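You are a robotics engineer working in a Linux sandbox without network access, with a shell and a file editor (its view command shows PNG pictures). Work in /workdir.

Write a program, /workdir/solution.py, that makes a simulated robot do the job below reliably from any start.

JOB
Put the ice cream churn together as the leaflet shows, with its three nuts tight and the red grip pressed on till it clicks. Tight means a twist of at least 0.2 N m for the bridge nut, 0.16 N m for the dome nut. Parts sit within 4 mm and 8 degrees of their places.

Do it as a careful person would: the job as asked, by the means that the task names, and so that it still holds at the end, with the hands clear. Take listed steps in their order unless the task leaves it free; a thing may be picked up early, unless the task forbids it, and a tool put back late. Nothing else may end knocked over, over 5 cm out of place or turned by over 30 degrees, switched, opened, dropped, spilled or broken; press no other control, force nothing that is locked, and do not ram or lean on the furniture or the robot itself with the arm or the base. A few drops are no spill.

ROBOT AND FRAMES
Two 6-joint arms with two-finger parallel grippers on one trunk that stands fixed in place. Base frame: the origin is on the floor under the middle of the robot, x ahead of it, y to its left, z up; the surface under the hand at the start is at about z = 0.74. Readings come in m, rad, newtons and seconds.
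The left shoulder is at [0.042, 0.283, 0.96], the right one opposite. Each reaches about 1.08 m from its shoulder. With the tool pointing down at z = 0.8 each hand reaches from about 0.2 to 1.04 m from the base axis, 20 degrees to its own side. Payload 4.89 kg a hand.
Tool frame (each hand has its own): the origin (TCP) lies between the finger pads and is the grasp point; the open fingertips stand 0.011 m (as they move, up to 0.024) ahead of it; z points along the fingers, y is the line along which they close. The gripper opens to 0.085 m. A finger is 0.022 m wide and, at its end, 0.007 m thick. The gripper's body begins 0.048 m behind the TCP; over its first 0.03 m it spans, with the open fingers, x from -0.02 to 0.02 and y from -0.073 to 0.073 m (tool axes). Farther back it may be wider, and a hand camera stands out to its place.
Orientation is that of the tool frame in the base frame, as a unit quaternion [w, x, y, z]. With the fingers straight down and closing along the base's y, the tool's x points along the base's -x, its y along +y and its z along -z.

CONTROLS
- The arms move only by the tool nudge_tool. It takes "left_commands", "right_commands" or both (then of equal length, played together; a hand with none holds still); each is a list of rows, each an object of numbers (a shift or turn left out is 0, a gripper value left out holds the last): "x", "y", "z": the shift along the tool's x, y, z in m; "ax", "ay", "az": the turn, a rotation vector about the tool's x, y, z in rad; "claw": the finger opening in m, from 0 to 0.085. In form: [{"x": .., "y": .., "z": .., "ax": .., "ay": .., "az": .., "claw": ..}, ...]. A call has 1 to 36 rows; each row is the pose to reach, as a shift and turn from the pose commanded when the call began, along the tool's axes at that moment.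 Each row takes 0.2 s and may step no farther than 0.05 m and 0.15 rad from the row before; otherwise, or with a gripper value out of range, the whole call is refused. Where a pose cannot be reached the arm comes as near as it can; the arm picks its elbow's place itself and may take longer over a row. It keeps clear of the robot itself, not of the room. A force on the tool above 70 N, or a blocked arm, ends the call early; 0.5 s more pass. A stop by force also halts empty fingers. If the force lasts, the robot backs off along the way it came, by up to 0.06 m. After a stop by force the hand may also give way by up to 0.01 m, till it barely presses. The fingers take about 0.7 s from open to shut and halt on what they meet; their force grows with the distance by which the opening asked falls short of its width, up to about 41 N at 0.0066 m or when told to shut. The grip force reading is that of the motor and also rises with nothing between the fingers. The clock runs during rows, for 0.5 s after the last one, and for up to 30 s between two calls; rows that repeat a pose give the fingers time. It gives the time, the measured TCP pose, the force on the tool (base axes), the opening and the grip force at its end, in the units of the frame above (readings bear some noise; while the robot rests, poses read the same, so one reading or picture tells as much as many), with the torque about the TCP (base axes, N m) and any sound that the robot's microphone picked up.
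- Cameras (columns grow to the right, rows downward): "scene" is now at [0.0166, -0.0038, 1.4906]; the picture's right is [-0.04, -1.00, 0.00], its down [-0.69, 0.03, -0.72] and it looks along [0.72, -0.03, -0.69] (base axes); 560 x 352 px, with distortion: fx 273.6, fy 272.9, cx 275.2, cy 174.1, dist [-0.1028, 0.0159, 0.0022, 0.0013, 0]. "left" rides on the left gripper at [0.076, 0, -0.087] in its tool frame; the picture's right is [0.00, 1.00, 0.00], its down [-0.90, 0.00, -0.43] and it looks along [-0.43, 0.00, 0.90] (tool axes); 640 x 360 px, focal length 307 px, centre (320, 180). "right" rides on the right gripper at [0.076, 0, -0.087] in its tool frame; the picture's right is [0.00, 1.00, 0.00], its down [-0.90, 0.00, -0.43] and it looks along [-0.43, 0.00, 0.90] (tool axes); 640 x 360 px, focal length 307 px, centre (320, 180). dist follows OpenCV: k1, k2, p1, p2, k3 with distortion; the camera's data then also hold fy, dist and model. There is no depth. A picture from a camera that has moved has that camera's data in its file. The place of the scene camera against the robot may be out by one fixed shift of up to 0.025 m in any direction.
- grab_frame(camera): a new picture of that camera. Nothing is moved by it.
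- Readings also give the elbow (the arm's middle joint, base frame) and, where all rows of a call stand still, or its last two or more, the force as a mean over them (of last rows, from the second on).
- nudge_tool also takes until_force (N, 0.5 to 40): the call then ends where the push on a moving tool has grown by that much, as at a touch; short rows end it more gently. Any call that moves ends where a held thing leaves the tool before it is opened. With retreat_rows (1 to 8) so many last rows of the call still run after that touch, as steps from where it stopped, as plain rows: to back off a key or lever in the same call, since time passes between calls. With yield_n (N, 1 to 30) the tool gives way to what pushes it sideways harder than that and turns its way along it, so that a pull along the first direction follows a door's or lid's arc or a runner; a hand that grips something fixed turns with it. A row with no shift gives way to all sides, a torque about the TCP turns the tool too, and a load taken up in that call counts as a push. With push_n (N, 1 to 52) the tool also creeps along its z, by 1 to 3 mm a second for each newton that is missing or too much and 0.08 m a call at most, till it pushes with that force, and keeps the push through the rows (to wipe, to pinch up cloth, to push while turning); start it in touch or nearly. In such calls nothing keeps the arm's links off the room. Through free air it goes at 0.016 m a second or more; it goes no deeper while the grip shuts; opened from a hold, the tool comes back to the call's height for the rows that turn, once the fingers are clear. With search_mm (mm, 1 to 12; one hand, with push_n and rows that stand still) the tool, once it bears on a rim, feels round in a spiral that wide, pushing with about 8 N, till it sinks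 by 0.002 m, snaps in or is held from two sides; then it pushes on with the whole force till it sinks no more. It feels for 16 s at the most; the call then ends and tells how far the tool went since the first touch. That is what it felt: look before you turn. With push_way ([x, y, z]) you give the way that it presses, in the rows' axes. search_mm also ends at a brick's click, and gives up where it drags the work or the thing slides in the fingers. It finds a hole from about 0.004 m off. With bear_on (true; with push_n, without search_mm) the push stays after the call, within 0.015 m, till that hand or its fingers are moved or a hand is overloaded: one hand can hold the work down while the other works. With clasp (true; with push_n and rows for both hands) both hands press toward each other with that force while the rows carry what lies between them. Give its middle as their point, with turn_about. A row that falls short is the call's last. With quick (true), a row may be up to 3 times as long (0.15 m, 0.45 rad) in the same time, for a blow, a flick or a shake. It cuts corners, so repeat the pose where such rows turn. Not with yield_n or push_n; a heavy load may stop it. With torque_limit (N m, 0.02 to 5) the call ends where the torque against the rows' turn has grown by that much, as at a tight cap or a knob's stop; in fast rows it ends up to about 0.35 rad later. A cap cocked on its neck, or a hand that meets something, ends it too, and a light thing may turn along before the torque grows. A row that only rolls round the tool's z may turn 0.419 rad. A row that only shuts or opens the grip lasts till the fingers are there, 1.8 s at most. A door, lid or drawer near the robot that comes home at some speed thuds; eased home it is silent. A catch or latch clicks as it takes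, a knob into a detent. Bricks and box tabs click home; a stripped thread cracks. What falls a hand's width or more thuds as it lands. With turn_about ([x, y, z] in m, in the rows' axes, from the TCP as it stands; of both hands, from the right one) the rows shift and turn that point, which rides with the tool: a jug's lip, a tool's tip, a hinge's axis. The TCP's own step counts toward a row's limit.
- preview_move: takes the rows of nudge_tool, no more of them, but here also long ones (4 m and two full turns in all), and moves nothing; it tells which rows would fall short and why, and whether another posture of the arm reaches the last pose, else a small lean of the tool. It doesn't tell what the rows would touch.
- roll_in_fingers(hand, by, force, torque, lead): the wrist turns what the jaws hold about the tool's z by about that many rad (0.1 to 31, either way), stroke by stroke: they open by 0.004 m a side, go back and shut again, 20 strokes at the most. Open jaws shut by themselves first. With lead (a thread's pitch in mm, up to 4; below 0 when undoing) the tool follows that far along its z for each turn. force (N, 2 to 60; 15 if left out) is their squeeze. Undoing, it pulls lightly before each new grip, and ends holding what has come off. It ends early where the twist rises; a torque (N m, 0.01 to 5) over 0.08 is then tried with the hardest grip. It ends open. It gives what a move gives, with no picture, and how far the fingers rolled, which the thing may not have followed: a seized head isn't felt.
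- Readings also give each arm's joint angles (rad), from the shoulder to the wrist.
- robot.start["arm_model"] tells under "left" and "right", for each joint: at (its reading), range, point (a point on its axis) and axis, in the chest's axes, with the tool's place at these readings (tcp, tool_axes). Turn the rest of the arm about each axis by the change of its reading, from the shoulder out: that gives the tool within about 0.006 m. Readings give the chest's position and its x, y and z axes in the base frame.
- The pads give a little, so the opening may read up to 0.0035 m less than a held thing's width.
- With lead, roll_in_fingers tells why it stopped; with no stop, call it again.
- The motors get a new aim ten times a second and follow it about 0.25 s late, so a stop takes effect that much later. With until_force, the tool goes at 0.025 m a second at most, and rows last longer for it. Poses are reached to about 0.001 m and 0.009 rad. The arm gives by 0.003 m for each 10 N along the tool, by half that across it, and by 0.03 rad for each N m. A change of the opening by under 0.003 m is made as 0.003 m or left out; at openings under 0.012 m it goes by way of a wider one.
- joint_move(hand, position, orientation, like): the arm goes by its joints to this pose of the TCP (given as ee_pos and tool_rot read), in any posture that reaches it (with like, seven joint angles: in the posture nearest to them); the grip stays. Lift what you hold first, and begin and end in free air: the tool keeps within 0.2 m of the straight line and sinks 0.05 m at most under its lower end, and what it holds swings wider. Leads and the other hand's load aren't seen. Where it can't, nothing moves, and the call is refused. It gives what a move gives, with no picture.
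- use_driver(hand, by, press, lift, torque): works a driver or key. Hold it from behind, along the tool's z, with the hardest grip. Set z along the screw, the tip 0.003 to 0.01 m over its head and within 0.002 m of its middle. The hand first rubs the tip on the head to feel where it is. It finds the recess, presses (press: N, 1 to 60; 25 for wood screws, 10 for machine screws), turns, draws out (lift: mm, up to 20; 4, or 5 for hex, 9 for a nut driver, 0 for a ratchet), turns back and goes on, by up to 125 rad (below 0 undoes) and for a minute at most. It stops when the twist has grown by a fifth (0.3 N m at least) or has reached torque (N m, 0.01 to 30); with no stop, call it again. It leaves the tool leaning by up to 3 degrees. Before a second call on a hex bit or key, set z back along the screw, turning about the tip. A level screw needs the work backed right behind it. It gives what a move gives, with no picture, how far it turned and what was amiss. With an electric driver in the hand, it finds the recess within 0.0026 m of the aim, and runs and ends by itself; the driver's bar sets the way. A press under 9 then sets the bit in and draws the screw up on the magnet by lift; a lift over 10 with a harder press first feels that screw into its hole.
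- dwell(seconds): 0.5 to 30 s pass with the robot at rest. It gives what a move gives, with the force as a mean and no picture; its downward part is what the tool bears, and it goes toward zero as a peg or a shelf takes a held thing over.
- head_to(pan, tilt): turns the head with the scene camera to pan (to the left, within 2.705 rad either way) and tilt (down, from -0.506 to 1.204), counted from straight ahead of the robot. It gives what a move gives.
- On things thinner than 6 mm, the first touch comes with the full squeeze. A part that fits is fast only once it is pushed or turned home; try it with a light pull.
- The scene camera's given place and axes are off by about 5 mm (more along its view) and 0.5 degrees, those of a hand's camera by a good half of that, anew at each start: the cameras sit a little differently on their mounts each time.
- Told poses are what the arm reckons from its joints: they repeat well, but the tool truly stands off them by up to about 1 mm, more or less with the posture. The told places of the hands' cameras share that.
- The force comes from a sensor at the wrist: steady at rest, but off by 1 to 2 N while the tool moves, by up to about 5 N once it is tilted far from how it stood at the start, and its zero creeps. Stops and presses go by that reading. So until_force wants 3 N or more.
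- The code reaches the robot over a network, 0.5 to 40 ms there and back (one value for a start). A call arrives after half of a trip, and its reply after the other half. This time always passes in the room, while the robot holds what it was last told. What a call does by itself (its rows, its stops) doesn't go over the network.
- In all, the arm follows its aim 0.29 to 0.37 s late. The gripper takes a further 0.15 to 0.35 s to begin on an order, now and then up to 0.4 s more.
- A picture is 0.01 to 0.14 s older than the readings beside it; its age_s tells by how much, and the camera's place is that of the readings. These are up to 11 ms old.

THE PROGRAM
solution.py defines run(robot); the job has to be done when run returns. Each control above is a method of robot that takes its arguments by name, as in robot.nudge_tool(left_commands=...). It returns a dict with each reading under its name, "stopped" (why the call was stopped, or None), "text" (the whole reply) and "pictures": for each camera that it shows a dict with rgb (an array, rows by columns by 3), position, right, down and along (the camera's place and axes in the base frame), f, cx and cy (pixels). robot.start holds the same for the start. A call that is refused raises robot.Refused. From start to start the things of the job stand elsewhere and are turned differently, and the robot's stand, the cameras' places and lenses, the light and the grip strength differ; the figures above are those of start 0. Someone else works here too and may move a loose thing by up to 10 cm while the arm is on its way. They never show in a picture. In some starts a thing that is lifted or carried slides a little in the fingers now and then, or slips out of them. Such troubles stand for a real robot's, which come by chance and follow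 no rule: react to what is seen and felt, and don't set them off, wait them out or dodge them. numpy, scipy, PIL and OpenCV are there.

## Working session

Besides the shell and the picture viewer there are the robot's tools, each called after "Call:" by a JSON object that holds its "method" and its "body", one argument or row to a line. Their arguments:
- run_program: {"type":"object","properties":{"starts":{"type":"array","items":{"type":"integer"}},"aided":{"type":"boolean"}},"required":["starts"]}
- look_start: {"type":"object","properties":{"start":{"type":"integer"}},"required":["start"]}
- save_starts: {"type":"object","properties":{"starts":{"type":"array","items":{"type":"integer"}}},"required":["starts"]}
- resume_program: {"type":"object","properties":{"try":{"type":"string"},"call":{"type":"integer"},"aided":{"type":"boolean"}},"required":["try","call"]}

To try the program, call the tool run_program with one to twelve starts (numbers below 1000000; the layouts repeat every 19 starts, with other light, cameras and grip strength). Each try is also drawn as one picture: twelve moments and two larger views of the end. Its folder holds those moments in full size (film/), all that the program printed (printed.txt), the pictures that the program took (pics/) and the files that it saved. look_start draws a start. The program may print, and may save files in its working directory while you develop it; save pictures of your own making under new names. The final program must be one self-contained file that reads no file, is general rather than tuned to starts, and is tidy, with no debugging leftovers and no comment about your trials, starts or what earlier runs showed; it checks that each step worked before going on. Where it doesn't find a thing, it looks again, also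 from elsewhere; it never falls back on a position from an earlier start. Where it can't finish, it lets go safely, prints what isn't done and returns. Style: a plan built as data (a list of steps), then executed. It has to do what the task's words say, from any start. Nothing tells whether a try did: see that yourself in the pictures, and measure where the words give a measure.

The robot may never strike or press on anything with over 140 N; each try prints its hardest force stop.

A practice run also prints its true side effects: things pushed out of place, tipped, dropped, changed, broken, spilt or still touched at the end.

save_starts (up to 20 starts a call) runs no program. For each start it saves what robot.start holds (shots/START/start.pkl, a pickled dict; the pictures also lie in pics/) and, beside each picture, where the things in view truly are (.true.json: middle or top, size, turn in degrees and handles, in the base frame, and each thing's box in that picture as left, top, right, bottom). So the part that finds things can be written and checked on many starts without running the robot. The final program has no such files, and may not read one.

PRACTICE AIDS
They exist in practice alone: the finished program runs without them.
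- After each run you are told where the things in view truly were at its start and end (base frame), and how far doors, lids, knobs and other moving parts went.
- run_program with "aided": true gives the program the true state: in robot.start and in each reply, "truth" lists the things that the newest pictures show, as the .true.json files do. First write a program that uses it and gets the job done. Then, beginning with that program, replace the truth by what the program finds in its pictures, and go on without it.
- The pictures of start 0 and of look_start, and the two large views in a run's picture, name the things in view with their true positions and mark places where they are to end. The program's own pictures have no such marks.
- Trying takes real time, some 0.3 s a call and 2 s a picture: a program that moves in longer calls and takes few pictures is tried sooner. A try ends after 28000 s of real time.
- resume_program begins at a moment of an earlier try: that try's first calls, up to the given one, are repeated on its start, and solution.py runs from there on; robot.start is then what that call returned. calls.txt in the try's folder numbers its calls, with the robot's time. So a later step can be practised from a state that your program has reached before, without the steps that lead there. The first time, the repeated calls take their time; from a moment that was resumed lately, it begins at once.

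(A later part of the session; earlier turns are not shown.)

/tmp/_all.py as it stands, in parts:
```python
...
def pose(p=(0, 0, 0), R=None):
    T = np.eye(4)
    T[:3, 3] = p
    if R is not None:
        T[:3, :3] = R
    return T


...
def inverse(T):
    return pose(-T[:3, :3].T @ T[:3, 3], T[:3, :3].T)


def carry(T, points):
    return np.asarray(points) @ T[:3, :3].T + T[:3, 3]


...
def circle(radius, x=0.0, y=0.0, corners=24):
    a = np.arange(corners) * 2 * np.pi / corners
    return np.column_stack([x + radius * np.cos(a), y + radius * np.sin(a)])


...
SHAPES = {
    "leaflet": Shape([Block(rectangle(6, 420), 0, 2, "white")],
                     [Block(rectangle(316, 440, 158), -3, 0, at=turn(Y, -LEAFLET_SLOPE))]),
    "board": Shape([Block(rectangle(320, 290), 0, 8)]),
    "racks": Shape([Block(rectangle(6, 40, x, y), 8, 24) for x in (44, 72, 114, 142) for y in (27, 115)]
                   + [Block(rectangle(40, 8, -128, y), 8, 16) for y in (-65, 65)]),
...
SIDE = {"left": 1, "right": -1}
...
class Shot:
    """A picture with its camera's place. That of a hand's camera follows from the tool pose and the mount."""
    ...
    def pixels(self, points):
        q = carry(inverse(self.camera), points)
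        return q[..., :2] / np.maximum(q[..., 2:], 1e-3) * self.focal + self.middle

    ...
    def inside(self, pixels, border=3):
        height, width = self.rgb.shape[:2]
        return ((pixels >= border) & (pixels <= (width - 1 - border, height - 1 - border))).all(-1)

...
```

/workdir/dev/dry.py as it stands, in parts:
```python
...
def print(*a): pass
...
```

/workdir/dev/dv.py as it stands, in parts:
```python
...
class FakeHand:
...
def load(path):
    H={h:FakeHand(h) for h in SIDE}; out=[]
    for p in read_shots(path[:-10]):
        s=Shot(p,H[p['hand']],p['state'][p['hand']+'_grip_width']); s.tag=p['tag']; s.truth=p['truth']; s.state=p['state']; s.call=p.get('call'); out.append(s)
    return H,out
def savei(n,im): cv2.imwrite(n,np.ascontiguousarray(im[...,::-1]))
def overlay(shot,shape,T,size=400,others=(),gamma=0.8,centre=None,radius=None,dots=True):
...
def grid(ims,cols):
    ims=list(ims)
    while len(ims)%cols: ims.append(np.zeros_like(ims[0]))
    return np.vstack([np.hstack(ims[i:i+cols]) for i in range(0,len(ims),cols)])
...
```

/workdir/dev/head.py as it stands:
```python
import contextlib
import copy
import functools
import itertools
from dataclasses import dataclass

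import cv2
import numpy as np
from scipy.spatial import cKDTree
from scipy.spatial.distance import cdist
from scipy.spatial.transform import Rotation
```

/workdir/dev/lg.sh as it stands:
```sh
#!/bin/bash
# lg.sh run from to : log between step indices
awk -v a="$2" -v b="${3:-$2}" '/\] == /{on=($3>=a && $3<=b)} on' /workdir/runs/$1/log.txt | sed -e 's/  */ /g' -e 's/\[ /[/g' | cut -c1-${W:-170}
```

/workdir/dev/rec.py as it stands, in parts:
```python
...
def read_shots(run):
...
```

Call:
{"method": "run_program", "body": {
  "starts": [53,54,55,58,59,60,62,63,64,65],
  "aided": true
}}

```text
start 53: the program ran to its end; ended at 1747 s after 617 calls; force stops 0; side effects: none; picture: runs/018_start53/film.png
truly, at the start (base frame, m): churn tub middle [0.83, -0.025, 0.82], turned -89.0 degrees; cream can middle [0.872, 0.158, 0.798], turned -93.0 degrees; freezer pack middle [0.952, 0.422, 0.787], turned -85.0 degrees; freezer pack middle [0.863, 0.284, 0.795], turned -91.0 degrees; freezer pack middle [1.037, 0.14, 0.749], turned -105.0 degrees; freezer pack middle [0.707, 0.469, 0.762], turned -97.0 degrees; churn dasher middle [0.935, -0.226, 0.836], turned -29.0 degrees; rim ring middle [0.76, 0.182, 0.754], turned -90.0 degrees; churn lid middle [0.745, 0.33, 0.76], turned -90.0 degrees; churn bridge middle [0.652, 0.27, 0.761], turned -90.0 degrees; brass bush middle [0.644, -0.339, 0.758], turned 21.0 degrees; short spacer middle [0.648, -0.443, 0.754], turned 60.0 degrees; churn crank middle [0.854, -0.491, 0.764], turned -124.0 degrees; bridge nut middle [0.652, -0.287, 0.757], turned 110.0 degrees; bridge nut middle [0.605, -0.239, 0.751], turned -81.0 degrees; dome nut middle [0.788, -0.184, 0.754], turned -2.0 degrees
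truly, at the end (base frame, m): churn tub middle [0.697, -0.046, 0.82], turned -93.0 degrees; cream can middle [0.696, -0.046, 0.804], turned -119.0 degrees; freezer pack middle [0.737, -0.09, 0.801], turned -137.0 degrees; freezer pack middle [0.742, -0.007, 0.801], turned -48.0 degrees; freezer pack middle [0.653, -0.087, 0.801], turned 132.0 degrees; freezer pack middle [0.657, -0.002, 0.801], turned -138.0 degrees; rim ring middle [0.696, -0.046, 0.851], turned -97.0 degrees; churn lid middle [0.697, -0.046, 0.864], turned -132.0 degrees; churn bridge middle [0.697, -0.046, 0.885], turned -93.0 degrees; brass bush middle [0.698, -0.046, 0.892], turned 69.0 degrees; short spacer middle [0.698, -0.046, 0.908], turned 95.0 degrees; churn crank middle [0.724, -0.048, 0.93], turned -4.0 degrees; bridge nut middle [0.692, -0.149, 0.899], turned 108.0 degrees; bridge nut middle [0.702, 0.057, 0.899], turned -147.0 degrees; dome nut middle [0.699, -0.046, 0.936], turned 165.0 degrees; crank grip middle [0.754, -0.05, 0.946], turned 180.0 degrees
Trouble: the pack has slipped out of the fingers
Trouble: the pack has slipped out of the fingers
done 2744

start 54: the program ran to its end; ended at 1715 s after 571 calls; force stops 0; side effects: none; picture: runs/018_start54/film.png
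truly, at the start (base frame, m): churn tub middle [0.796, -0.021, 0.82], turned 163.0 degrees; cream can middle [0.88, 0.18, 0.798], turned -90.0 degrees; freezer pack middle [0.874, 0.388, 0.795], turned -103.0 degrees; freezer pack middle [0.747, 0.428, 0.787], turned 179.0 degrees; freezer pack middle [0.997, 0.258, 0.749], turned -88.0 degrees; freezer pack middle [0.64, 0.062, 0.762], turned 100.0 degrees; churn dasher middle [0.714, -0.225, 0.836], turned -129.0 degrees; rim ring middle [0.74, 0.175, 0.754], turned 89.0 degrees; churn lid middle [0.761, 0.316, 0.76], turned 89.0 degrees; churn bridge middle [0.652, 0.27, 0.761], turned -90.0 degrees; brass bush middle [0.817, -0.328, 0.758], turned 63.0 degrees; short spacer middle [0.623, -0.34, 0.754], turned -28.0 degrees; churn crank middle [0.919, -0.447, 0.764], turned 30.0 degrees; bridge nut middle [0.683, -0.327, 0.757], turned -167.0 degrees; bridge nut middle [0.812, -0.239, 0.757], turned 103.0 degrees; dome nut middle [0.712, -0.434, 0.758], turned 38.0 degrees
truly, at the end (base frame, m): churn tub middle [0.696, -0.014, 0.82], turned 163.0 degrees; cream can middle [0.696, -0.015, 0.804], turned -107.0 degrees; freezer pack middle [0.75, 0.014, 0.801], turned -62.0 degrees; freezer pack middle [0.726, -0.067, 0.801], turned 29.0 degrees; freezer pack middle [0.644, -0.043, 0.801], turned 119.0 degrees; freezer pack middle [0.668, 0.038, 0.801], turned -152.0 degrees; rim ring middle [0.697, -0.015, 0.851], turned 119.0 degrees; churn lid middle [0.696, -0.014, 0.865], turned 58.0 degrees; churn bridge middle [0.697, -0.014, 0.885], turned -16.0 degrees; brass bush middle [0.696, -0.014, 0.892], turned 104.0 degrees; short spacer middle [0.696, -0.013, 0.908], turned 6.0 degrees; churn crank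 middle [0.705, 0.012, 0.93], turned 70.0 degrees; bridge nut middle [0.598, 0.015, 0.899], turned -148.0 degrees; bridge nut middle [0.795, -0.044, 0.899], turned 91.0 degrees; dome nut middle [0.697, -0.013, 0.936], turned -49.0 degrees; crank grip middle [0.715, 0.039, 0.946], turned -52.0 degrees
done 2663

start 55: the program ran to its end; ended at 1939 s after 663 calls; force stops 0; side effects: none; picture: runs/018_start55/film.png
truly, at the start (base frame, m): churn tub middle [0.837, 0.002, 0.82], turned -18.0 degrees; cream can middle [0.939, 0.238, 0.797], turned -17.0 degrees; freezer pack middle [0.873, 0.385, 0.795], turned 139.0 degrees; freezer pack middle [0.797, 0.53, 0.762], turned 88.0 degrees; freezer pack middle [0.828, 0.298, 0.795], turned -24.0 degrees; churn dasher middle [0.932, -0.19, 0.836], turned 111.0 degrees; rim ring middle [0.748, 0.22, 0.754], turned -87.0 degrees; churn lid middle [0.714, 0.327, 0.76], turned 90.0 degrees; churn bridge middle [0.636, 0.303, 0.761], turned -87.0 degrees; brass bush middle [0.715, -0.459, 0.752], turned -179.0 degrees; short spacer middle [0.832, -0.242, 0.754], turned -130.0 degrees; churn crank middle [0.935, -0.311, 0.764], turned 127.0 degrees; bridge nut middle [0.828, -0.37, 0.757], turned 86.0 degrees; bridge nut middle [0.645, -0.172, 0.757], turned 65.0 degrees; dome nut middle [0.704, -0.154, 0.758], turned 132.0 degrees; crank grip middle [0.682, -0.255, 0.759], turned 23.0 degrees
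truly, at the end (base frame, m): churn tub middle [0.698, -0.015, 0.82], turned -21.0 degrees; cream can middle [0.697, -0.015, 0.804], turned -41.0 degrees; freezer pack middle [0.751, 0.009, 0.801], turned -65.0 degrees; freezer pack middle [0.723, -0.071, 0.801], turned 24.0 degrees; freezer pack middle [0.643, -0.04, 0.801], turned -65.0 degrees; freezer pack middle [0.673, 0.038, 0.801], turned -155.0 degrees; rim ring middle [0.697, -0.016, 0.851], turned -91.0 degrees; churn lid middle [0.697, -0.015, 0.866], turned 68.0 degrees; churn bridge middle [0.696, -0.016, 0.885], turned -20.0 degrees; brass bush middle [0.696, -0.016, 0.892], turned -105.0 degrees; short spacer middle [0.696, -0.016, 0.908], turned -104.0 degrees; churn crank middle [0.687, -0.041, 0.93], turned -109.0 degrees; bridge nut middle [0.794, -0.051, 0.899], turned 95.0 degrees; bridge nut middle [0.601, 0.021, 0.899], turned 61.0 degrees; dome nut middle [0.695, -0.017, 0.936], turned -25.0 degrees; crank grip middle [0.677, -0.069, 0.946], turned -177.0 degrees
Trouble: the ring has slipped out of the fingers
done 3227

start 58: the program ran to its end; ended at 1776 s after 623 calls; force stops 0; side effects: churn grip on the floor; picture: runs/018_start58/film.png
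truly, at the start (base frame, m): churn tub middle [0.76, -0.004, 0.82], turned 170.0 degrees; cream can middle [0.887, 0.247, 0.798], turned 89.0 degrees; freezer pack middle [0.896, 0.467, 0.795], turned -93.0 degrees; freezer pack middle [1.016, 0.443, 0.749], turned 128.0 degrees; freezer pack middle [0.826, 0.471, 0.795], turned -93.0 degrees; freezer pack middle [0.855, 0.348, 0.795], turned 89.0 degrees; churn dasher middle [0.87, -0.195, 0.836], turned 46.0 degrees; rim ring middle [0.74, 0.278, 0.754], turned -93.0 degrees; churn lid middle [0.733, 0.426, 0.76], turned -93.0 degrees; churn bridge middle [0.637, 0.372, 0.761], turned -93.0 degrees; brass bush middle [0.835, -0.284, 0.758], turned 60.0 degrees; short spacer middle [0.753, -0.391, 0.754], turned 143.0 degrees; churn crank middle [0.871, -0.432, 0.763], turned 30.0 degrees; bridge nut middle [0.726, -0.441, 0.75], turned -118.0 degrees; bridge nut middle [0.611, -0.282, 0.753], turned 112.0 degrees; dome nut middle [0.746, -0.149, 0.758], turned -160.0 degrees
truly, at the end (base frame, m): churn tub middle [0.697, -0.026, 0.82], turned 168.0 degrees; cream can middle [0.698, -0.026, 0.804], turned 71.0 degrees; freezer pack middle [0.647, -0.058, 0.801], turned 123.0 degrees; freezer pack middle [0.665, 0.025, 0.801], turned -147.0 degrees; freezer pack middle [0.747, 0.008, 0.801], turned -57.0 degrees; freezer pack middle [0.73, -0.075, 0.801], turned 33.0 degrees; rim ring middle [0.698, -0.026, 0.851], turned -117.0 degrees; churn lid middle [0.698, -0.025, 0.864], turned -140.0 degrees; churn bridge middle [0.698, -0.025, 0.885], turned 168.0 degrees; brass bush middle [0.699, -0.026, 0.892], turned 72.0 degrees; churn crank middle [0.692, -0.052, 0.931], turned -105.0 degrees; bridge nut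 middle [0.798, -0.048, 0.899], turned -43.0 degrees; bridge nut middle [0.597, -0.004, 0.899], turned -25.0 degrees; dome nut middle [0.698, -0.026, 0.936], turned 14.0 degrees; crank grip middle [0.471, -0.189, 0.011], turned -147.0 degrees; second door middle [0.474, -0.627, 1.022], slid to 0.0 (shut 0.0, open 0.375)
truly, parts that move: second door slides from 0 (shut) to 375 (open) mm: 0 at the start, 0 to 0 on the way, 0 at the end
Trouble: the right hand finds no place to look from
Trouble: the right hand finds no place to look from
Trouble: the right hand finds no place to look from
Trouble: the right hand finds no place to look from
Trouble: the right hand finds no place to look from
Trouble: the right hand finds no place to look from
Trouble: the right hand finds no place to look from
FAILED at put the red grip on the crank's pin 2812

start 59: the program ran to its end; ended at 1662 s after 575 calls; force stops 0; side effects: none; picture: runs/018_start59/film.png
truly, at the start (base frame, m): churn tub middle [0.604, -0.528, 0.82], turned -132.0 degrees; cream can middle [0.859, -0.493, 0.794], turned -144.0 degrees; freezer pack middle [1.071, -0.282, 0.749], turned -55.0 degrees; freezer pack middle [0.774, -0.382, 0.795], turned 25.0 degrees; freezer pack middle [0.902, -0.178, 0.795], turned -100.0 degrees; freezer pack middle [0.86, -0.311, 0.795], turned -142.0 degrees; churn dasher middle [0.493, -0.69, 0.836], turned -51.0 degrees; rim ring middle [0.724, -0.322, 0.754], turned -142.0 degrees; churn lid middle [0.831, -0.219, 0.76], turned -142.0 degrees; churn bridge middle [0.726, -0.183, 0.761], turned -142.0 degrees; brass bush middle [0.307, -0.769, 0.758], turned 140.0 degrees; short spacer middle [0.329, -0.686, 0.754], turned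 -28.0 degrees; churn crank middle [0.385, -0.806, 0.764], turned -152.0 degrees; bridge nut middle [0.562, -0.774, 0.757], turned -71.0 degrees; bridge nut middle [0.2, -0.724, 0.757], turned 20.0 degrees; dome nut middle [0.36, -0.644, 0.758], turned 34.0 degrees
truly, at the end (base frame, m): churn tub middle [0.604, -0.528, 0.82], turned -132.0 degrees; cream can middle [0.604, -0.528, 0.804], turned -134.0 degrees; freezer pack middle [0.6, -0.468, 0.801], turned 4.0 degrees; freezer pack middle [0.545, -0.532, 0.801], turned 93.0 degrees; freezer pack middle [0.663, -0.524, 0.801], turned -87.0 degrees; freezer pack middle [0.607, -0.587, 0.801], turned -177.0 degrees; rim ring middle [0.605, -0.528, 0.851], turned -165.0 degrees; churn lid middle [0.604, -0.527, 0.864], turned -171.0 degrees; churn bridge middle [0.604, -0.527, 0.885], turned -132.0 degrees; churn crank middle [0.584, -0.508, 0.93], turned 137.0 degrees; bridge nut middle [0.535, -0.604, 0.899], turned -85.0 degrees; bridge nut middle [0.672, -0.451, 0.899], turned 79.0 degrees; dome nut middle [0.603, -0.526, 0.936], turned 170.0 degrees; crank grip middle [0.562, -0.488, 0.946], turned 59.0 degrees
truly, parts that move: second door slides from 0 (shut) to 375 (open) mm: 0 at the start, 0 to 0 on the way, 0 at the end
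done 2630

start 60: the program ran to its end; ended at 1776 s after 617 calls; force stops 0; side effects: none; picture: runs/018_start60/film.png
truly, at the start (base frame, m): churn tub middle [0.875, -0.004, 0.82], turned -12.0 degrees; cream can middle [0.861, 0.235, 0.798], turned -97.0 degrees; freezer pack middle [0.769, 0.475, 0.795], turned 173.0 degrees; freezer pack middle [0.952, 0.535, 0.762], turned -106.0 degrees; freezer pack middle [1.004, 0.387, 0.749], turned -93.0 degrees; freezer pack middle [0.708, 0.332, 0.795], turned 166.0 degrees; churn dasher middle [0.793, -0.416, 0.836], turned 173.0 degrees; rim ring middle [0.75, 0.232, 0.754], turned -177.0 degrees; churn lid middle [0.745, 0.4, 0.76], turned -97.0 degrees; churn bridge middle [0.646, 0.352, 0.761], turned -97.0 degrees; brass bush middle [0.812, -0.29, 0.758], turned -36.0 degrees; short spacer middle [0.917, -0.284, 0.754], turned 97.0 degrees; churn crank middle [0.692, -0.406, 0.764], turned 32.0 degrees; bridge nut middle [0.643, -0.194, 0.757], turned 162.0 degrees; bridge nut middle [0.806, -0.238, 0.757], turned -58.0 degrees; dome nut middle [0.636, -0.347, 0.758], turned -130.0 degrees
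truly, at the end (base frame, m): churn tub middle [0.698, -0.022, 0.82], turned -10.0 degrees; cream can middle [0.698, -0.023, 0.804], turned -119.0 degrees; freezer pack middle [0.664, 0.027, 0.801], turned 36.0 degrees; freezer pack middle [0.65, -0.057, 0.801], turned 125.0 degrees; freezer pack middle [0.747, 0.012, 0.801], turned -54.0 degrees; freezer pack middle [0.733, -0.071, 0.801], turned 36.0 degrees; rim ring middle [0.698, -0.023, 0.851], turned 159.0 degrees; churn lid middle [0.698, -0.022, 0.865], turned -136.0 degrees; churn bridge middle [0.699, -0.022, 0.885], turned 171.0 degrees; brass bush middle [0.699, -0.021, 0.892], turned -16.0 degrees; short spacer middle [0.698, -0.021, 0.908], turned 116.0 degrees; churn crank middle [0.703, 0.006, 0.93], turned 81.0 degrees; bridge nut middle [0.8, -0.04, 0.899], turned 151.0 degrees; bridge nut middle [0.597, -0.005, 0.899], turned -66.0 degrees; dome nut middle [0.699, -0.02, 0.936], turned -111.0 degrees; crank grip middle [0.708, 0.034, 0.946], turned 166.0 degrees
Trouble: the bridge has slipped out of the fingers
done 2774

start 62: the program ran to its end; ended at 935 s after 483 calls; force stops 0; side effects: none; picture: runs/018_start62/film.png
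truly, at the start (base frame, m): churn tub middle [0.796, -0.077, 0.82], turned 177.0 degrees; cream can middle [0.86, 0.132, 0.798], turned -93.0 degrees; freezer pack middle [0.876, 0.302, 0.795], turned 171.0 degrees; freezer pack middle [0.699, 0.364, 0.795], turned 10.0 degrees; freezer pack middle [0.914, 0.209, 0.795], turned 168.0 degrees; freezer pack middle [0.8, 0.422, 0.749], turned -9.0 degrees; churn dasher middle [0.722, -0.48, 0.836], turned 140.0 degrees; rim ring middle [0.727, 0.136, 0.754], turned 51.0 degrees; churn lid middle [0.732, 0.288, 0.76], turned -93.0 degrees; churn bridge middle [0.636, 0.233, 0.761], turned -93.0 degrees; brass bush middle [0.622, -0.398, 0.758], turned 145.0 degrees; short spacer middle [0.625, -0.321, 0.754], turned 46.0 degrees; churn crank middle [0.837, -0.495, 0.762], turned 159.0 degrees; bridge nut middle [0.926, -0.384, 0.757], turned -179.0 degrees; bridge nut middle [0.805, -0.236, 0.757], turned 4.0 degrees; dome nut middle [0.924, -0.472, 0.758], turned 157.0 degrees
truly, at the end (base frame, m): churn tub middle [0.697, -0.038, 0.82], turned 175.0 degrees; cream can middle [0.696, -0.038, 0.804], turned -104.0 degrees; freezer pack middle [0.743, 0.001, 0.801], turned 131.0 degrees; freezer pack middle [0.736, -0.083, 0.801], turned 41.0 degrees; freezer pack middle [0.659, 0.008, 0.801], turned 40.0 degrees; freezer pack middle [0.651, -0.076, 0.801], turned 130.0 degrees; churn dasher middle [0.696, -0.038, 0.846], turned -180.0 degrees; rim ring middle [0.696, -0.039, 0.851], turned 27.0 degrees; churn lid middle [0.696, -0.039, 0.866], turned -115.0 degrees; churn bridge middle [0.677, 0.178, 0.757], turned -79.0 degrees; brass bush middle [0.622, -0.398, 0.758], turned 145.0 degrees; short spacer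 middle [0.625, -0.321, 0.754], turned 46.0 degrees; churn crank middle [0.837, -0.495, 0.762], turned 159.0 degrees; bridge nut middle [0.926, -0.384, 0.757], turned -179.0 degrees; bridge nut middle [0.805, -0.236, 0.757], turned 4.0 degrees; dome nut middle [0.924, -0.472, 0.758], turned 158.0 degrees
Trouble: the bridge has slipped out of the fingers
Trouble: no grasp on the bridge was found
Trouble: no grasp on the bridge was found
Trouble: no grasp on the bridge was found
Trouble: no grasp on the bridge was found
Trouble: no grasp on the bridge was found
Trouble: no grasp on the bridge was found
FAILED at put the bridge on the studs 1433

start 63: the program ran to its end; ended at 1833 s after 654 calls; force stops 0; side effects: none; picture: runs/018_start63/film.png
truly, at the start (base frame, m): churn tub middle [0.852, 0.006, 0.82], turned -9.0 degrees; cream can middle [0.894, 0.192, 0.798], turned 22.0 degrees; freezer pack middle [0.803, 0.521, 0.749], turned 12.0 degrees; freezer pack middle [1.003, 0.277, 0.749], turned 79.0 degrees; freezer pack middle [0.859, 0.527, 0.749], turned -171.0 degrees; freezer pack middle [0.932, 0.385, 0.795], turned -166.0 degrees; churn dasher middle [0.79, -0.23, 0.836], turned -89.0 degrees; rim ring middle [0.767, 0.227, 0.754], turned -92.0 degrees; churn lid middle [0.758, 0.375, 0.76], turned -92.0 degrees; churn bridge middle [0.663, 0.319, 0.761], turned -92.0 degrees; brass bush middle [0.93, -0.362, 0.758], turned 91.0 degrees; short spacer middle [0.938, -0.308, 0.754], turned 106.0 degrees; churn crank middle [0.782, -0.421, 0.763], turned 84.0 degrees; bridge nut middle [0.705, -0.166, 0.757], turned 41.0 degrees; bridge nut middle [0.693, -0.393, 0.757], turned 134.0 degrees; dome nut middle [0.913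, -0.404, 0.758], turned 179.0 degrees
truly, at the end (base frame, m): churn tub middle [0.698, -0.022, 0.82], turned -7.0 degrees; cream can middle [0.7, -0.022, 0.804], turned -1.0 degrees; freezer pack middle [0.661, 0.025, 0.801], turned 38.0 degrees; freezer pack middle [0.745, 0.015, 0.801], turned 128.0 degrees; freezer pack middle [0.651, -0.059, 0.801], turned 128.0 degrees; freezer pack middle [0.736, -0.069, 0.801], turned -142.0 degrees; rim ring middle [0.699, -0.022, 0.851], turned -110.0 degrees; churn lid middle [0.699, -0.022, 0.864], turned -120.0 degrees; churn bridge middle [0.699, -0.021, 0.885], turned 173.0 degrees; brass bush middle [0.699, -0.022, 0.892], turned 107.0 degrees; short spacer middle [0.699, -0.022, 0.908], turned 143.0 degrees; churn crank middle [0.696, -0.049, 0.93], turned -96.0 degrees; bridge nut middle [0.596, -0.01, 0.899], turned 2.0 degrees; bridge nut middle [0.801, -0.035, 0.899], turned 155.0 degrees; dome nut middle [0.699, -0.023, 0.936], turned -159.0 degrees; crank grip middle [0.693, -0.078, 0.947], turned -144.0 degrees
truly, parts that move: second door slides from 0 (shut) to 375 (open) mm: 0 at the start, 0 to 0 on the way, 0 at the end
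Trouble: the left hand fell short of its goal
done 2805

start 64: the program ran to its end; ended at 1802 s after 647 calls; force stops 0; side effects: none; picture: runs/018_start64/film.png
truly, at the start (base frame, m): churn tub middle [0.887, -0.002, 0.82], turned -173.0 degrees; cream can middle [0.943, 0.197, 0.798], turned 129.0 degrees; freezer pack middle [0.973, 0.485, 0.749], turned -74.0 degrees; freezer pack middle [0.898, 0.39, 0.795], turned -166.0 degrees; freezer pack middle [0.819, 0.42, 0.795], turned -76.0 degrees; freezer pack middle [0.939, 0.317, 0.795], turned -172.0 degrees; churn dasher middle [0.927, -0.192, 0.836], turned -34.0 degrees; rim ring middle [0.795, 0.21, 0.754], turned -76.0 degrees; churn lid middle [0.719, 0.393, 0.76], turned -162.0 degrees; churn bridge middle [0.668, 0.269, 0.761], turned -76.0 degrees; brass bush middle [0.729, -0.361, 0.758], turned 179.0 degrees; short spacer middle [0.72, -0.216, 0.754], turned -129.0 degrees; churn crank middle [0.938, -0.44, 0.764], turned 176.0 degrees; bridge nut middle [0.641, -0.339, 0.757], turned -55.0 degrees; bridge nut middle [0.711, -0.432, 0.757], turned 15.0 degrees; dome nut middle [0.87, -0.305, 0.758], turned -10.0 degrees
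truly, at the end (base frame, m): churn tub middle [0.698, -0.055, 0.82], turned -172.0 degrees; cream can middle [0.698, -0.053, 0.804], turned 97.0 degrees; freezer pack middle [0.65, -0.019, 0.801], turned -127.0 degrees; freezer pack middle [0.745, -0.091, 0.801], turned -127.0 degrees; freezer pack middle [0.662, -0.102, 0.801], turned 142.0 degrees; freezer pack middle [0.733, -0.007, 0.801], turned -37.0 degrees; rim ring middle [0.698, -0.054, 0.851], turned -84.0 degrees; churn lid middle [0.698, -0.054, 0.864], turned 161.0 degrees; churn bridge middle [0.699, -0.055, 0.885], turned 8.0 degrees; brass bush middle [0.699, -0.055, 0.892], turned -154.0 degrees; short spacer middle [0.699, -0.056, 0.908], turned -133.0 degrees; churn crank middle [0.702, -0.082, 0.93], turned -83.0 degrees; bridge nut middle [0.596, -0.069, 0.899], turned -45.0 degrees; bridge nut middle [0.8, -0.041, 0.899], turned 29.0 degrees; dome nut middle [0.698, -0.056, 0.936], turned -103.0 degrees; crank grip middle [0.705, -0.111, 0.946], turned -170.0 degrees
done 2859

start 65: the program ran to its end; ended at 1719 s after 597 calls; force stops 0; side effects: none; picture: runs/018_start65/film.png
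truly, at the start (base frame, m): churn tub middle [0.831, 0.02, 0.82], turned -85.0 degrees; cream can middle [0.951, 0.217, 0.796], turned 46.0 degrees; freezer pack middle [0.947, 0.478, 0.787], turned 135.0 degrees; freezer pack middle [0.902, 0.34, 0.795], turned -90.0 degrees; freezer pack middle [1.004, 0.344, 0.749], turned -77.0 degrees; freezer pack middle [0.816, 0.459, 0.795], turned 17.0 degrees; churn dasher middle [0.905, -0.191, 0.836], turned 30.0 degrees; rim ring middle [0.794, 0.213, 0.754], turned -85.0 degrees; churn lid middle [0.742, 0.376, 0.76], turned -90.0 degrees; churn bridge middle [0.649, 0.316, 0.761], turned -90.0 degrees; brass bush middle [0.617, -0.244, 0.758], turned -50.0 degrees; short spacer middle [0.708, -0.286, 0.754], turned -45.0 degrees; churn crank middle [0.843, -0.352, 0.764], turned -17.0 degrees; bridge nut middle [0.859, -0.301, 0.757], turned -5.0 degrees; bridge nut middle [0.696, -0.228, 0.757], turned -69.0 degrees; dome nut middle [0.839, -0.409, 0.758], turned -119.0 degrees
truly, at the end (base frame, m): churn tub middle [0.696, -0.032, 0.82], turned -81.0 degrees; cream can middle [0.695, -0.033, 0.804], turned 7.0 degrees; freezer pack middle [0.731, 0.017, 0.801], turned 144.0 degrees; freezer pack middle [0.744, -0.067, 0.801], turned -126.0 degrees; freezer pack middle [0.648, 0.003, 0.801], turned -126.0 degrees; freezer pack middle [0.661, -0.081, 0.801], turned -36.0 degrees; churn dasher middle [0.696, -0.033, 0.846], turned 2.0 degrees; rim ring middle [0.695, -0.033, 0.851], turned -96.0 degrees; churn lid middle [0.696, -0.033, 0.865], turned -123.0 degrees; churn bridge middle [0.696, -0.033, 0.885], turned 99.0 degrees; brass bush middle [0.697, -0.033, 0.892], turned -36.0 degrees; short spacer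 middle [0.697, -0.033, 0.908], turned -33.0 degrees; churn crank middle [0.723, -0.028, 0.93], turned 11.0 degrees; bridge nut middle [0.68, 0.07, 0.899], turned 0.0 degrees; bridge nut middle [0.712, -0.134, 0.899], turned -82.0 degrees; dome nut middle [0.698, -0.032, 0.936], turned -155.0 degrees
Trouble: the ring has slipped out of the fingers
done 2808
```

```bash
cd /workdir; ls runs | grep -E "^01[78]" | tr '\n' ' '; for d in runs/017_*; do echo $d $(tail -n1 $d/printed.txt 2>/dev/null) $(grep -c . $d/log.txt); done; W=200 dev/lg.sh 018_start58 21 22 | head -40; echo; W=200 dev/lg.sh 018_start62 10 10 | head -30
```

```text
018_start53 018_start54 018_start55 018_start58 018_start59 018_start60 018_start62 018_start63 018_start64 018_start65 runs/017_*
[560] == 21 put the red grip on the crank's pin real 2722 sim 1677
[564] locate grip 0.05 0.15 [0.6488 -0.4216 0.7616] 90 0.7498
[570] search grip 0.18 0.06
[570] search grip 0.18 0.06
[574] TROUBLE the right hand finds no place to look from
[574] == 21 put the red grip on the crank's pin real 2743 sim 1701
[580] search grip 0.18 0.06
[580] search grip 0.18 0.06
[584] TROUBLE the right hand finds no place to look from
[584] == 21 put the red grip on the crank's pin real 2758 sim 1717
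[588] TROUBLE the right hand finds no place to look from
[588] == 21 put the red grip on the crank's pin real 2763 sim 1722
[594] search grip 0.18 0.07
[594] search grip 0.18 0.07
[598] TROUBLE the right hand finds no place to look from
[598] == 21 put the red grip on the crank's pin real 2775 sim 1737
[604] search grip 0.18 0.06
[604] search grip 0.18 0.06
[608] TROUBLE the right hand finds no place to look from
[608] == 21 put the red grip on the crank's pin real 2791 sim 1753
[612] TROUBLE the right hand finds no place to look from
[612] == 21 put the red grip on the crank's pin real 2796 sim 1758
[618] search grip 0.18 0.07
[618] search grip 0.18 0.06
[622] TROUBLE the right hand finds no place to look from
[623] {'grab_frame': (206, 122), 'nudge_tool': (408, 1101), 'roll_in_fingers': (9, 1094)} cpu 241

[439] == 10 put the bridge on the studs real 1317 sim 830
[443] locate bridge 0.65 0.7 [0.6366 0.2326 0.7608] 0 0.7559
[443] move left 0.0 [0, 0]
[445] pregrasp bridge 0.7 [-0.3 -0.3 -0.4 -1. -0.7 0.6]
[448] gripped None 34.1 33.7 [-0.1 -0.1 -0.1 -3.3 -6.3 0.7] [0.5 0.2 0.4]
[450] TEXT nudge_tool heard: thud ['stopped', 't', 'heard']
[450] LOST {'stopped': 'stopped in row 14 (left hand): the held thing left the tool; the commanded pose is now the measured one', 't': 849.9, 'heard': 'thud'}
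[450] TROUBLE the bridge has slipped out of the fingers
[450] == 10 put the bridge on the studs real 1336 sim 850
[457] search bridge 0.18 0.68
[462] locate bridge 0.62 0.65 [0.6774 0.1782 0.7569] 2 0.7473
[462] TROUBLE no grasp on the bridge was found
[462] == 10 put the bridge on the studs real 1360 sim 873
[466] locate bridge 0.63 0.66 [0.6773 0.1783 0.7569] 2 0.7473
[466] TROUBLE no grasp on the bridge was found
[466] == 10 put the bridge on the studs real 1373 sim 883
[470] locate bridge 0.64 0.66 [0.6773 0.1784 0.7568] 2 0.7472
[470] TROUBLE no grasp on the bridge was found
[470] == 10 put the bridge on the studs real 1386 sim 893
[474] locate bridge 0.63 0.66 [0.6774 0.1785 0.7565] 2 0.7469
[474] TROUBLE no grasp on the bridge was found
[474] == 10 put the bridge on the studs real 1399 sim 903
[478] locate bridge 0.64 0.66 [0.6775 0.1784 0.7567] 2 0.7471
[478] TROUBLE no grasp on the bridge was found
[478] == 10 put the bridge on the studs real 1413 sim 914
[482] locate bridge 0.63 0.66 [0.6774 0.1784 0.7568] 2 0.7473
[482] TROUBLE no grasp on the bridge was found
[483] {'grab_frame': (149, 86), 'nudge_tool': (334, 896)} cpu 190grep: runs/017_*/log.txt: No such file or directory
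```

```bash
cd /workdir; export OMP_NUM_THREADS=1; cat > /tmp/t.py <<'EOF'
exec(open('/workdir/dev/dv.py').read())
S=read_shots('018_start58'); last=None
for p in S:
    t=[t for t in p['truth'] or [] if t['name']=='crank grip']
    if t:
        k=(np.round(t[0]['centre'],3).tolist(),round(t[0]['tilt']),round(t[0]['yaw']))
        if k!=last: print(p['call'],p['tag'],k)
        last=k
print([ (p['call'],p['tag']) for p in S if any(t['name']=='crank grip' for t in p['truth'] or [])])
EOF
python3 /tmp/t.py; grep -n "TEXT\|grip 0\|neighbour" runs/018_start58/log.txt | cut -c1-200 | head -20; cat dev/offline.py
```

```text
[]
16:[23] found grip 0.54
36:[31] found grip 0.59
103:[194] TEXT nudge_tool heard: thud, thud ['t', 'heard']
142:[289] neighbour grip 0.08 [ 0.6316 -0.4329  0.7583] [ 0.5736 -0.46    0.7511]
165:[344] neighbour grip 0.06 [ 0.6316 -0.4329  0.7583] [ 0.5198 -0.4359  0.7487]
202:[428] neighbour grip 0.09 [ 0.6316 -0.4329  0.7583] [ 0.5712 -0.4718  0.7488]
219:[469] neighbour grip 0.1 [ 0.6316 -0.4329  0.7583] [ 0.5676 -0.3445  0.7626]
256:[564] locate grip 0.05 0.15 [ 0.6488 -0.4216  0.7616] 90 0.7498
257:[570] search grip 0.18 0.06
258:[570] search grip 0.18 0.06
261:[580] search grip 0.18 0.06
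262:[580] search grip 0.18 0.06
267:[594] search grip 0.18 0.07
268:[594] search grip 0.18 0.07
271:[604] search grip 0.18 0.06
272:[604] search grip 0.18 0.06
277:[618] search grip 0.18 0.07
278:[618] search grip 0.18 0.06
exec(open('/workdir/dev/dims.py').read())
def world_of(st):
    H,S,poses,P=survey_data(st); f=f'/tmp/w{st}.pkl'
    if not os.path.exists(f):
        sc=Shot(P['pictures']['scene']); T0,_=find_table(S+[sc]); V=PlanView(S,T0@shift(-.03,-.63),.72,1.26); found=[]
        for kind in ['tub','board','board','leaflet','bridge','lid','ring','pack','pack','pack','pack','can','dasher','crank','grip','bush','dome','spacer','nut','nut']:
            o=[(SHAPES[k],T) for k,T in found]
            a,T=sighting(kind,PlanView(S+[sc],T0@shift(.42,-.5),.4,1.0) if kind=='leaflet' else V,o,[(SHAPES[k],T) for k,T in found if k!='board' or kind=='board'])
            tt=[Tt for k,Tt,_ in poses if k==kind and np.linalg.norm(carry(Tt,SHAPES[k].centre)-carry(T,SHAPES[k].centre))<.015]
            if lean(T)<.06: T=pose(T[:3,3])@turn(Z,heading(T))
            found.append((kind,T))
        pickle.dump((T0,found),open(f,'wb'))
    W=World(); W.table,found=pickle.load(open(f,'rb'))
    for k,T in found:
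        if k not in('board','tub','leaflet'):
            lo=lowest(k,T); T=moved(T,Z*(min((TABLE,BOARD,.756),key=lambda z:abs(z-lo))-lo))
        W.things.append(Thing(k,squared_up(k,T),0 if k=='board' else .003))
        if k=='board':
            B=T@turn(Z,np.pi*(abs(heading(inverse(W.table)@T))>1.57)); W.things.append(Thing('racks' if (inverse(W.table)@T)[1,3]>0 else 'holders',B,.001))
    class R: start=P
    hands=[Hand(R,h,W) for h in SIDE]
    return W,hands

def why(hand,tool,w):
    q=joints_for(hand.side,tool); W=hand.world
    b=hand.balls(tool,q,w); r=W.room(b[:,None]); i=r.argmin(); ng=len(gripper_balls(round(w/MM)))
    who=[t.kind for t in W.things if W.room(b[i][None,None],[t])[0]>r[i]+1e-6]
    return '%.0fmm %s %s'%(r[i]*1e3,'grip%s'%np.round(carry(inverse(tool),b[i,:3])*1e3) if i<ng else 'arm%d'%(i-ng),who or 'room%s'%b[i,:3])
def skewed(G,deg):
    return [Grasp(g.at@about((0,0,tip_ahead(g.width)),turn(X,np.radians(d)))@shift(z=-back),g.width,g.cost) for g in G for d in (deg,-deg) for back in (g.width/2*np.sin(np.radians(deg)),)]
def any_pick(hands,th,G):
    starts=th.T@likenesses(th.kind); opts=[]
    for h in hands:
        for g in G:
            c=strain(h.side,starts@g.at)+.5*strain(h.side,lifted(starts@g.at,LIFT)); opts.append((g.cost+c.min(),h,g,c))
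    opts=[o for o in sorted(opts,key=first) if np.isfinite(o[0])]
    for _,h,g,c in opts:
        r=first_free(h,th,starts,c,g,LIFT,(.016,.008))
        if r: return 'ok %s lean %.0f cost %.1f'%(h.side,np.degrees(angle_between((r[0]@g.at)[:3,2],-Z)),g.cost)
    if not opts: return 'unreachable'
    return 'blocked: '+' | '.join(why(h,starts[c.argmin()]@g.at,g.width+.008) for _,h,g,c in opts[:3])
def log(*a): pass
def extras(r): return {}
def worker_at(run,index):
    d=pickle.load(open(f'/workdir/runs/{run}/'+(f'state{index}' if isinstance(index,int) else index)+'.pkl','rb'))
    class R: start=dict(d['replies'][1],**{k:v for k,v in d['replies'][0].items() if k.startswith('left')})
    w=set_up(R); w.world.table=d['table']
    for s in d['things']:
        if not isinstance(s,dict): s=dict(zip(('kind','T','margin','fitted'),s))
        t=Thing(s['kind'],s['T']); t.__dict__.update(s); w.world.things.append(t)
    for h,m,r in zip(w.hands,d['mounts'],d['replies']): h.mount=m; h.reply=r; h.aim=h.tool
    return w
```

```bash
cd /workdir; W=200 dev/lg.sh 018_start58 0 1 | grep -v found | head; grep -n "found" runs/018_start58/log.txt | awk '{printf "%s %s %s; ",$1,$3,$4}'; echo; sed -n 85,110p runs/018_start58/log.txt | cut -c1-170 | sed 's/  */ /g'; ls runs/018_start58 runs/018_start58/film; sed -n 1,3p runs/018_start58/calls.txt | cut -c1-300
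```

```text
[0] == 0 find the parts real 0 sim 0
[31] == 1 draw the tub within reach real 453 sim 85
[35] locate tub 0.63 0.63 [0.7608 -0.0049 0.8205] 0 0.74
[39] pregrasp tub 0.57 [0.2 -0.1 0.1 0.2 0.4 0.6]
[42] gripped None 11.9 11.0 [-0.2 -0. 0. 6.7 -18. 14.2] [0.1 1.5 0.7]
[43] towed None [9.4 2.4 -0.8]
[59] tub 0.658690022044229 [0.6984 -0.0261 0.7405] [array([0.9238, -2.7663, -3.739 , 1.6272, 2.1738, 3.1551]), array([-1.4241, 1.1427, 3.0221, 4.3944, 1.0237, 2.9769])]
2:[23] tub 0.49; 3:[23] board 0.53; 4:[23] board 0.52; 5:[23] leaflet 0.62; 6:[23] bridge 0.76; 7:[23] lid 0.77; 8:[23] ring 0.69; 9:[23] pack 0.74; 10:[23] pack 0.73; 11:[23] pack 0.72; 12:[23] pack 0.71; 13:[23] can 0.62; 14:[23] dasher 0.48; 15:[23] crank 0.52; 16:[23] grip 0.54; 17:[23] bush 0.48; 18:[23] dome 0.47; 19:[23] spacer 0.53; 20:[23] nut 0.34; 21:[23] nut 0.15; 22:[31] tub 0.48; 23:[31] board 0.54; 24:[31] board 0.51; 25:[31] leaflet 0.65; 26:[31] bridge 0.78; 27:[31] lid 0.78; 28:[31] ring 0.7; 29:[31] pack 0.75; 30:[31] pack 0.75; 31:[31] pack 0.74; 32:[31] pack 0.72; 33:[31] can 0.62; 34:[31] dasher 0.47; 35:[31] crank 0.67; 36:[31] grip 0.59; 37:[31] bush 0.5; 38:[31] dome 0.5; 39:[31] spacer 0.58; 40:[31] nut 0.46; 41:[31] nut 0.4; 
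[153] peck row 8 (left): F 0.5 [-0.8 0. 0. 0.4 2.4 -0.2] [-0.2 -0.9 0.9]
[154] hold pack 0.56 [ 0. 0. -0.1 -0.3 -0.1 1.9] firm 0.56 old 0.54
[159] confirm pack 0.63 [-0.1 0.4 0.4 2.9 -2.8 10.8]
[159] == 6 put freezer pack 4 into a pocket real 767 sim 393
[163] locate pack 0.76 0.77 [1.0169 0.4429 0.7496] 90 0.7407
[163] move left 1.4 [45, 45]
[165] pregrasp pack 0.66 [ 0. 0. -0.2 -3.9 -4.4 0.3]
[168] gripped None 44.0 44.0 [-0. 0.3 -0.1 3.4 0.3 -5.5] [-0.2 -1.5 -2.1]
[174] hold pack 0.57 [-0.7 0.6 -0.4 -3. -4.7 0.4] firm 0.57 old 0.35
[174] seat tub 0.54 [-0.9 0.1 -0.4 -1.5 0. 3.7] [ 0.6981 -0.0251 0.74 ]
[178] peck row 9 (left): F 0.1 [ 0.2 -0.5 0. 0.7 0. 5.7] [ 1. -2.2 1.5]
[179] hold pack 0.52 [-0.1 0.1 -0.4 -1.2 -3.5 0.7] firm 0.52 old 0.51
[184] confirm pack 0.59 [ 0.3 0. 0.2 1.8 7.6 -9. ]
[184] == 7 put the dasher into the can real 827 sim 447
[188] locate dasher 0.54 0.58 [ 0.8704 -0.1965 0.8387] 0 0.7505
[188] move right 0.0 [15, 15]
[190] pregrasp dasher 0.56 [-0.1 0.5 -0.8 1.4 0.6 1.8]
[193] gripped None 10.0 10.0 [-0.2 -0.4 0.1 -0.2 4.6 3.1] [-0.5 0.2 -0.4]
[194] TEXT nudge_tool heard: thud, thud ['t', 'heard']
[199] hold dasher 0.57 [ 0.3 0.2 0.4 -3.4 -0.3 -1.3] firm 0.57 old 0.53
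[199] seat can 0.78 [-0.3 -0.5 0.1 1.1 -0.1 -0. ] [ 0.6987 -0.0265 0.7545]
[203] peck row 5 (right): F 0.9 [-0.6 0. 0. 0.6 3. -4.7] [-0.2 0.3 0.4]
[204] hold dasher 0.49 [-0.1 -0.1 0.2 0.2 -0.8 -0.1] firm 0.49 old 0.49
[210] confirm dasher 0.49 [-0.5 0.1 1. -2.5 0.4 -3.2]
[210] == 8 put the rim ring on the can real 887 sim 502
[214] locate ring 0.61 0.66 [0.741 0.2777 0.7546] 0 0.7486
runs/018_start58:
calls.txt
end.pkl
film
film.png
log.txt
pics
printed.txt
shots.seq
solution.py
start.pkl
state0.pkl
state1.pkl
state10.pkl
state11.pkl
state12.pkl
state13.pkl
state14.pkl
state15.pkl
state16.pkl
state17.pkl
state18.pkl
state19.pkl
state2.pkl
state20.pkl
state21.pkl
state3.pkl
state4.pkl
state5.pkl
state6.pkl
state7.pkl
state8.pkl
state9.pkl
trouble574.pkl
trouble584.pkl
trouble588.pkl
trouble598.pkl
trouble608.pkl
trouble612.pkl
trouble622.pkl

runs/018_start58/film:
00_0s.png
01_36s.png
02_133s.png
03_171s.png
04_247s.png
05_352s.png
06_493s.png
07_689s.png
08_1067s.png
09_1257s.png
10_1523s.png
11_1776s.png
1 0.0 s grab_frame
2 0.1 s grab_frame
3 0.2 s grab_frame
```

```bash
cd /workdir; export OMP_NUM_THREADS=1; cat > /tmp/t.py <<'EOF'
exec(open('/workdir/dev/dv.py').read())
H,S=load('018_start58/shots.pkl') if False else (None,None)
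H={h:FakeHand(h) for h in SIDE}; ims=[]
c=np.array([0.6316,-0.4329,0.7583])
for p in read_shots('018_start58'):
    if p['hand']=='scene' or p['call']>300: continue
    s=Shot(p,H[p['hand']],p['state'][p['hand']+'_grip_width'])
    if s.inside(s.pixels(c),10) and carry(inverse(s.camera),c)[2]>0:
        im=overlay(s,SHAPES['grip'],pose(c),300,centre=np.zeros(3),radius=.1,dots=False); cv2.putText(im,'%d t%.0f'%(p['call'],p['state']['t']),(3,15),0,.5,(255,255,0)); cv2.circle(im,(150,150),3,(255,0,255)); ims.append(im)
print(len(ims)); savei('v/a.png',grid(ims[:12],4))
EOF
python3 /tmp/t.py; sed -n 184,196p runs/018_start58/calls.txt | cut -c1-100; python3 -c "
import cv2,numpy as np
a=[cv2.imread('/workdir/runs/018_start58/film/'+f) for f in ('02_133s.png','04_247s.png','05_352s.png','06_493s.png')]; print(a[0].shape)
cv2.imwrite('/workdir/v/b.png',np.vstack([np.hstack(a[:2]),np.hstack(a[2:])]))"
```

```text
19
184 447.4 s grab_frame
185 450.4 s nudge_tool
186 450.4 s grab_frame
187 455.2 s nudge_tool
188 455.2 s grab_frame
189 460.8 s nudge_tool
190 460.9 s grab_frame
191 463.0 s nudge_tool
192 464.9 s nudge_tool
193 466.7 s nudge_tool
194 468.6 s nudge_tool
195 472.0 s nudge_tool
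196 472.0 s grab_frame
(400, 640, 3)
```

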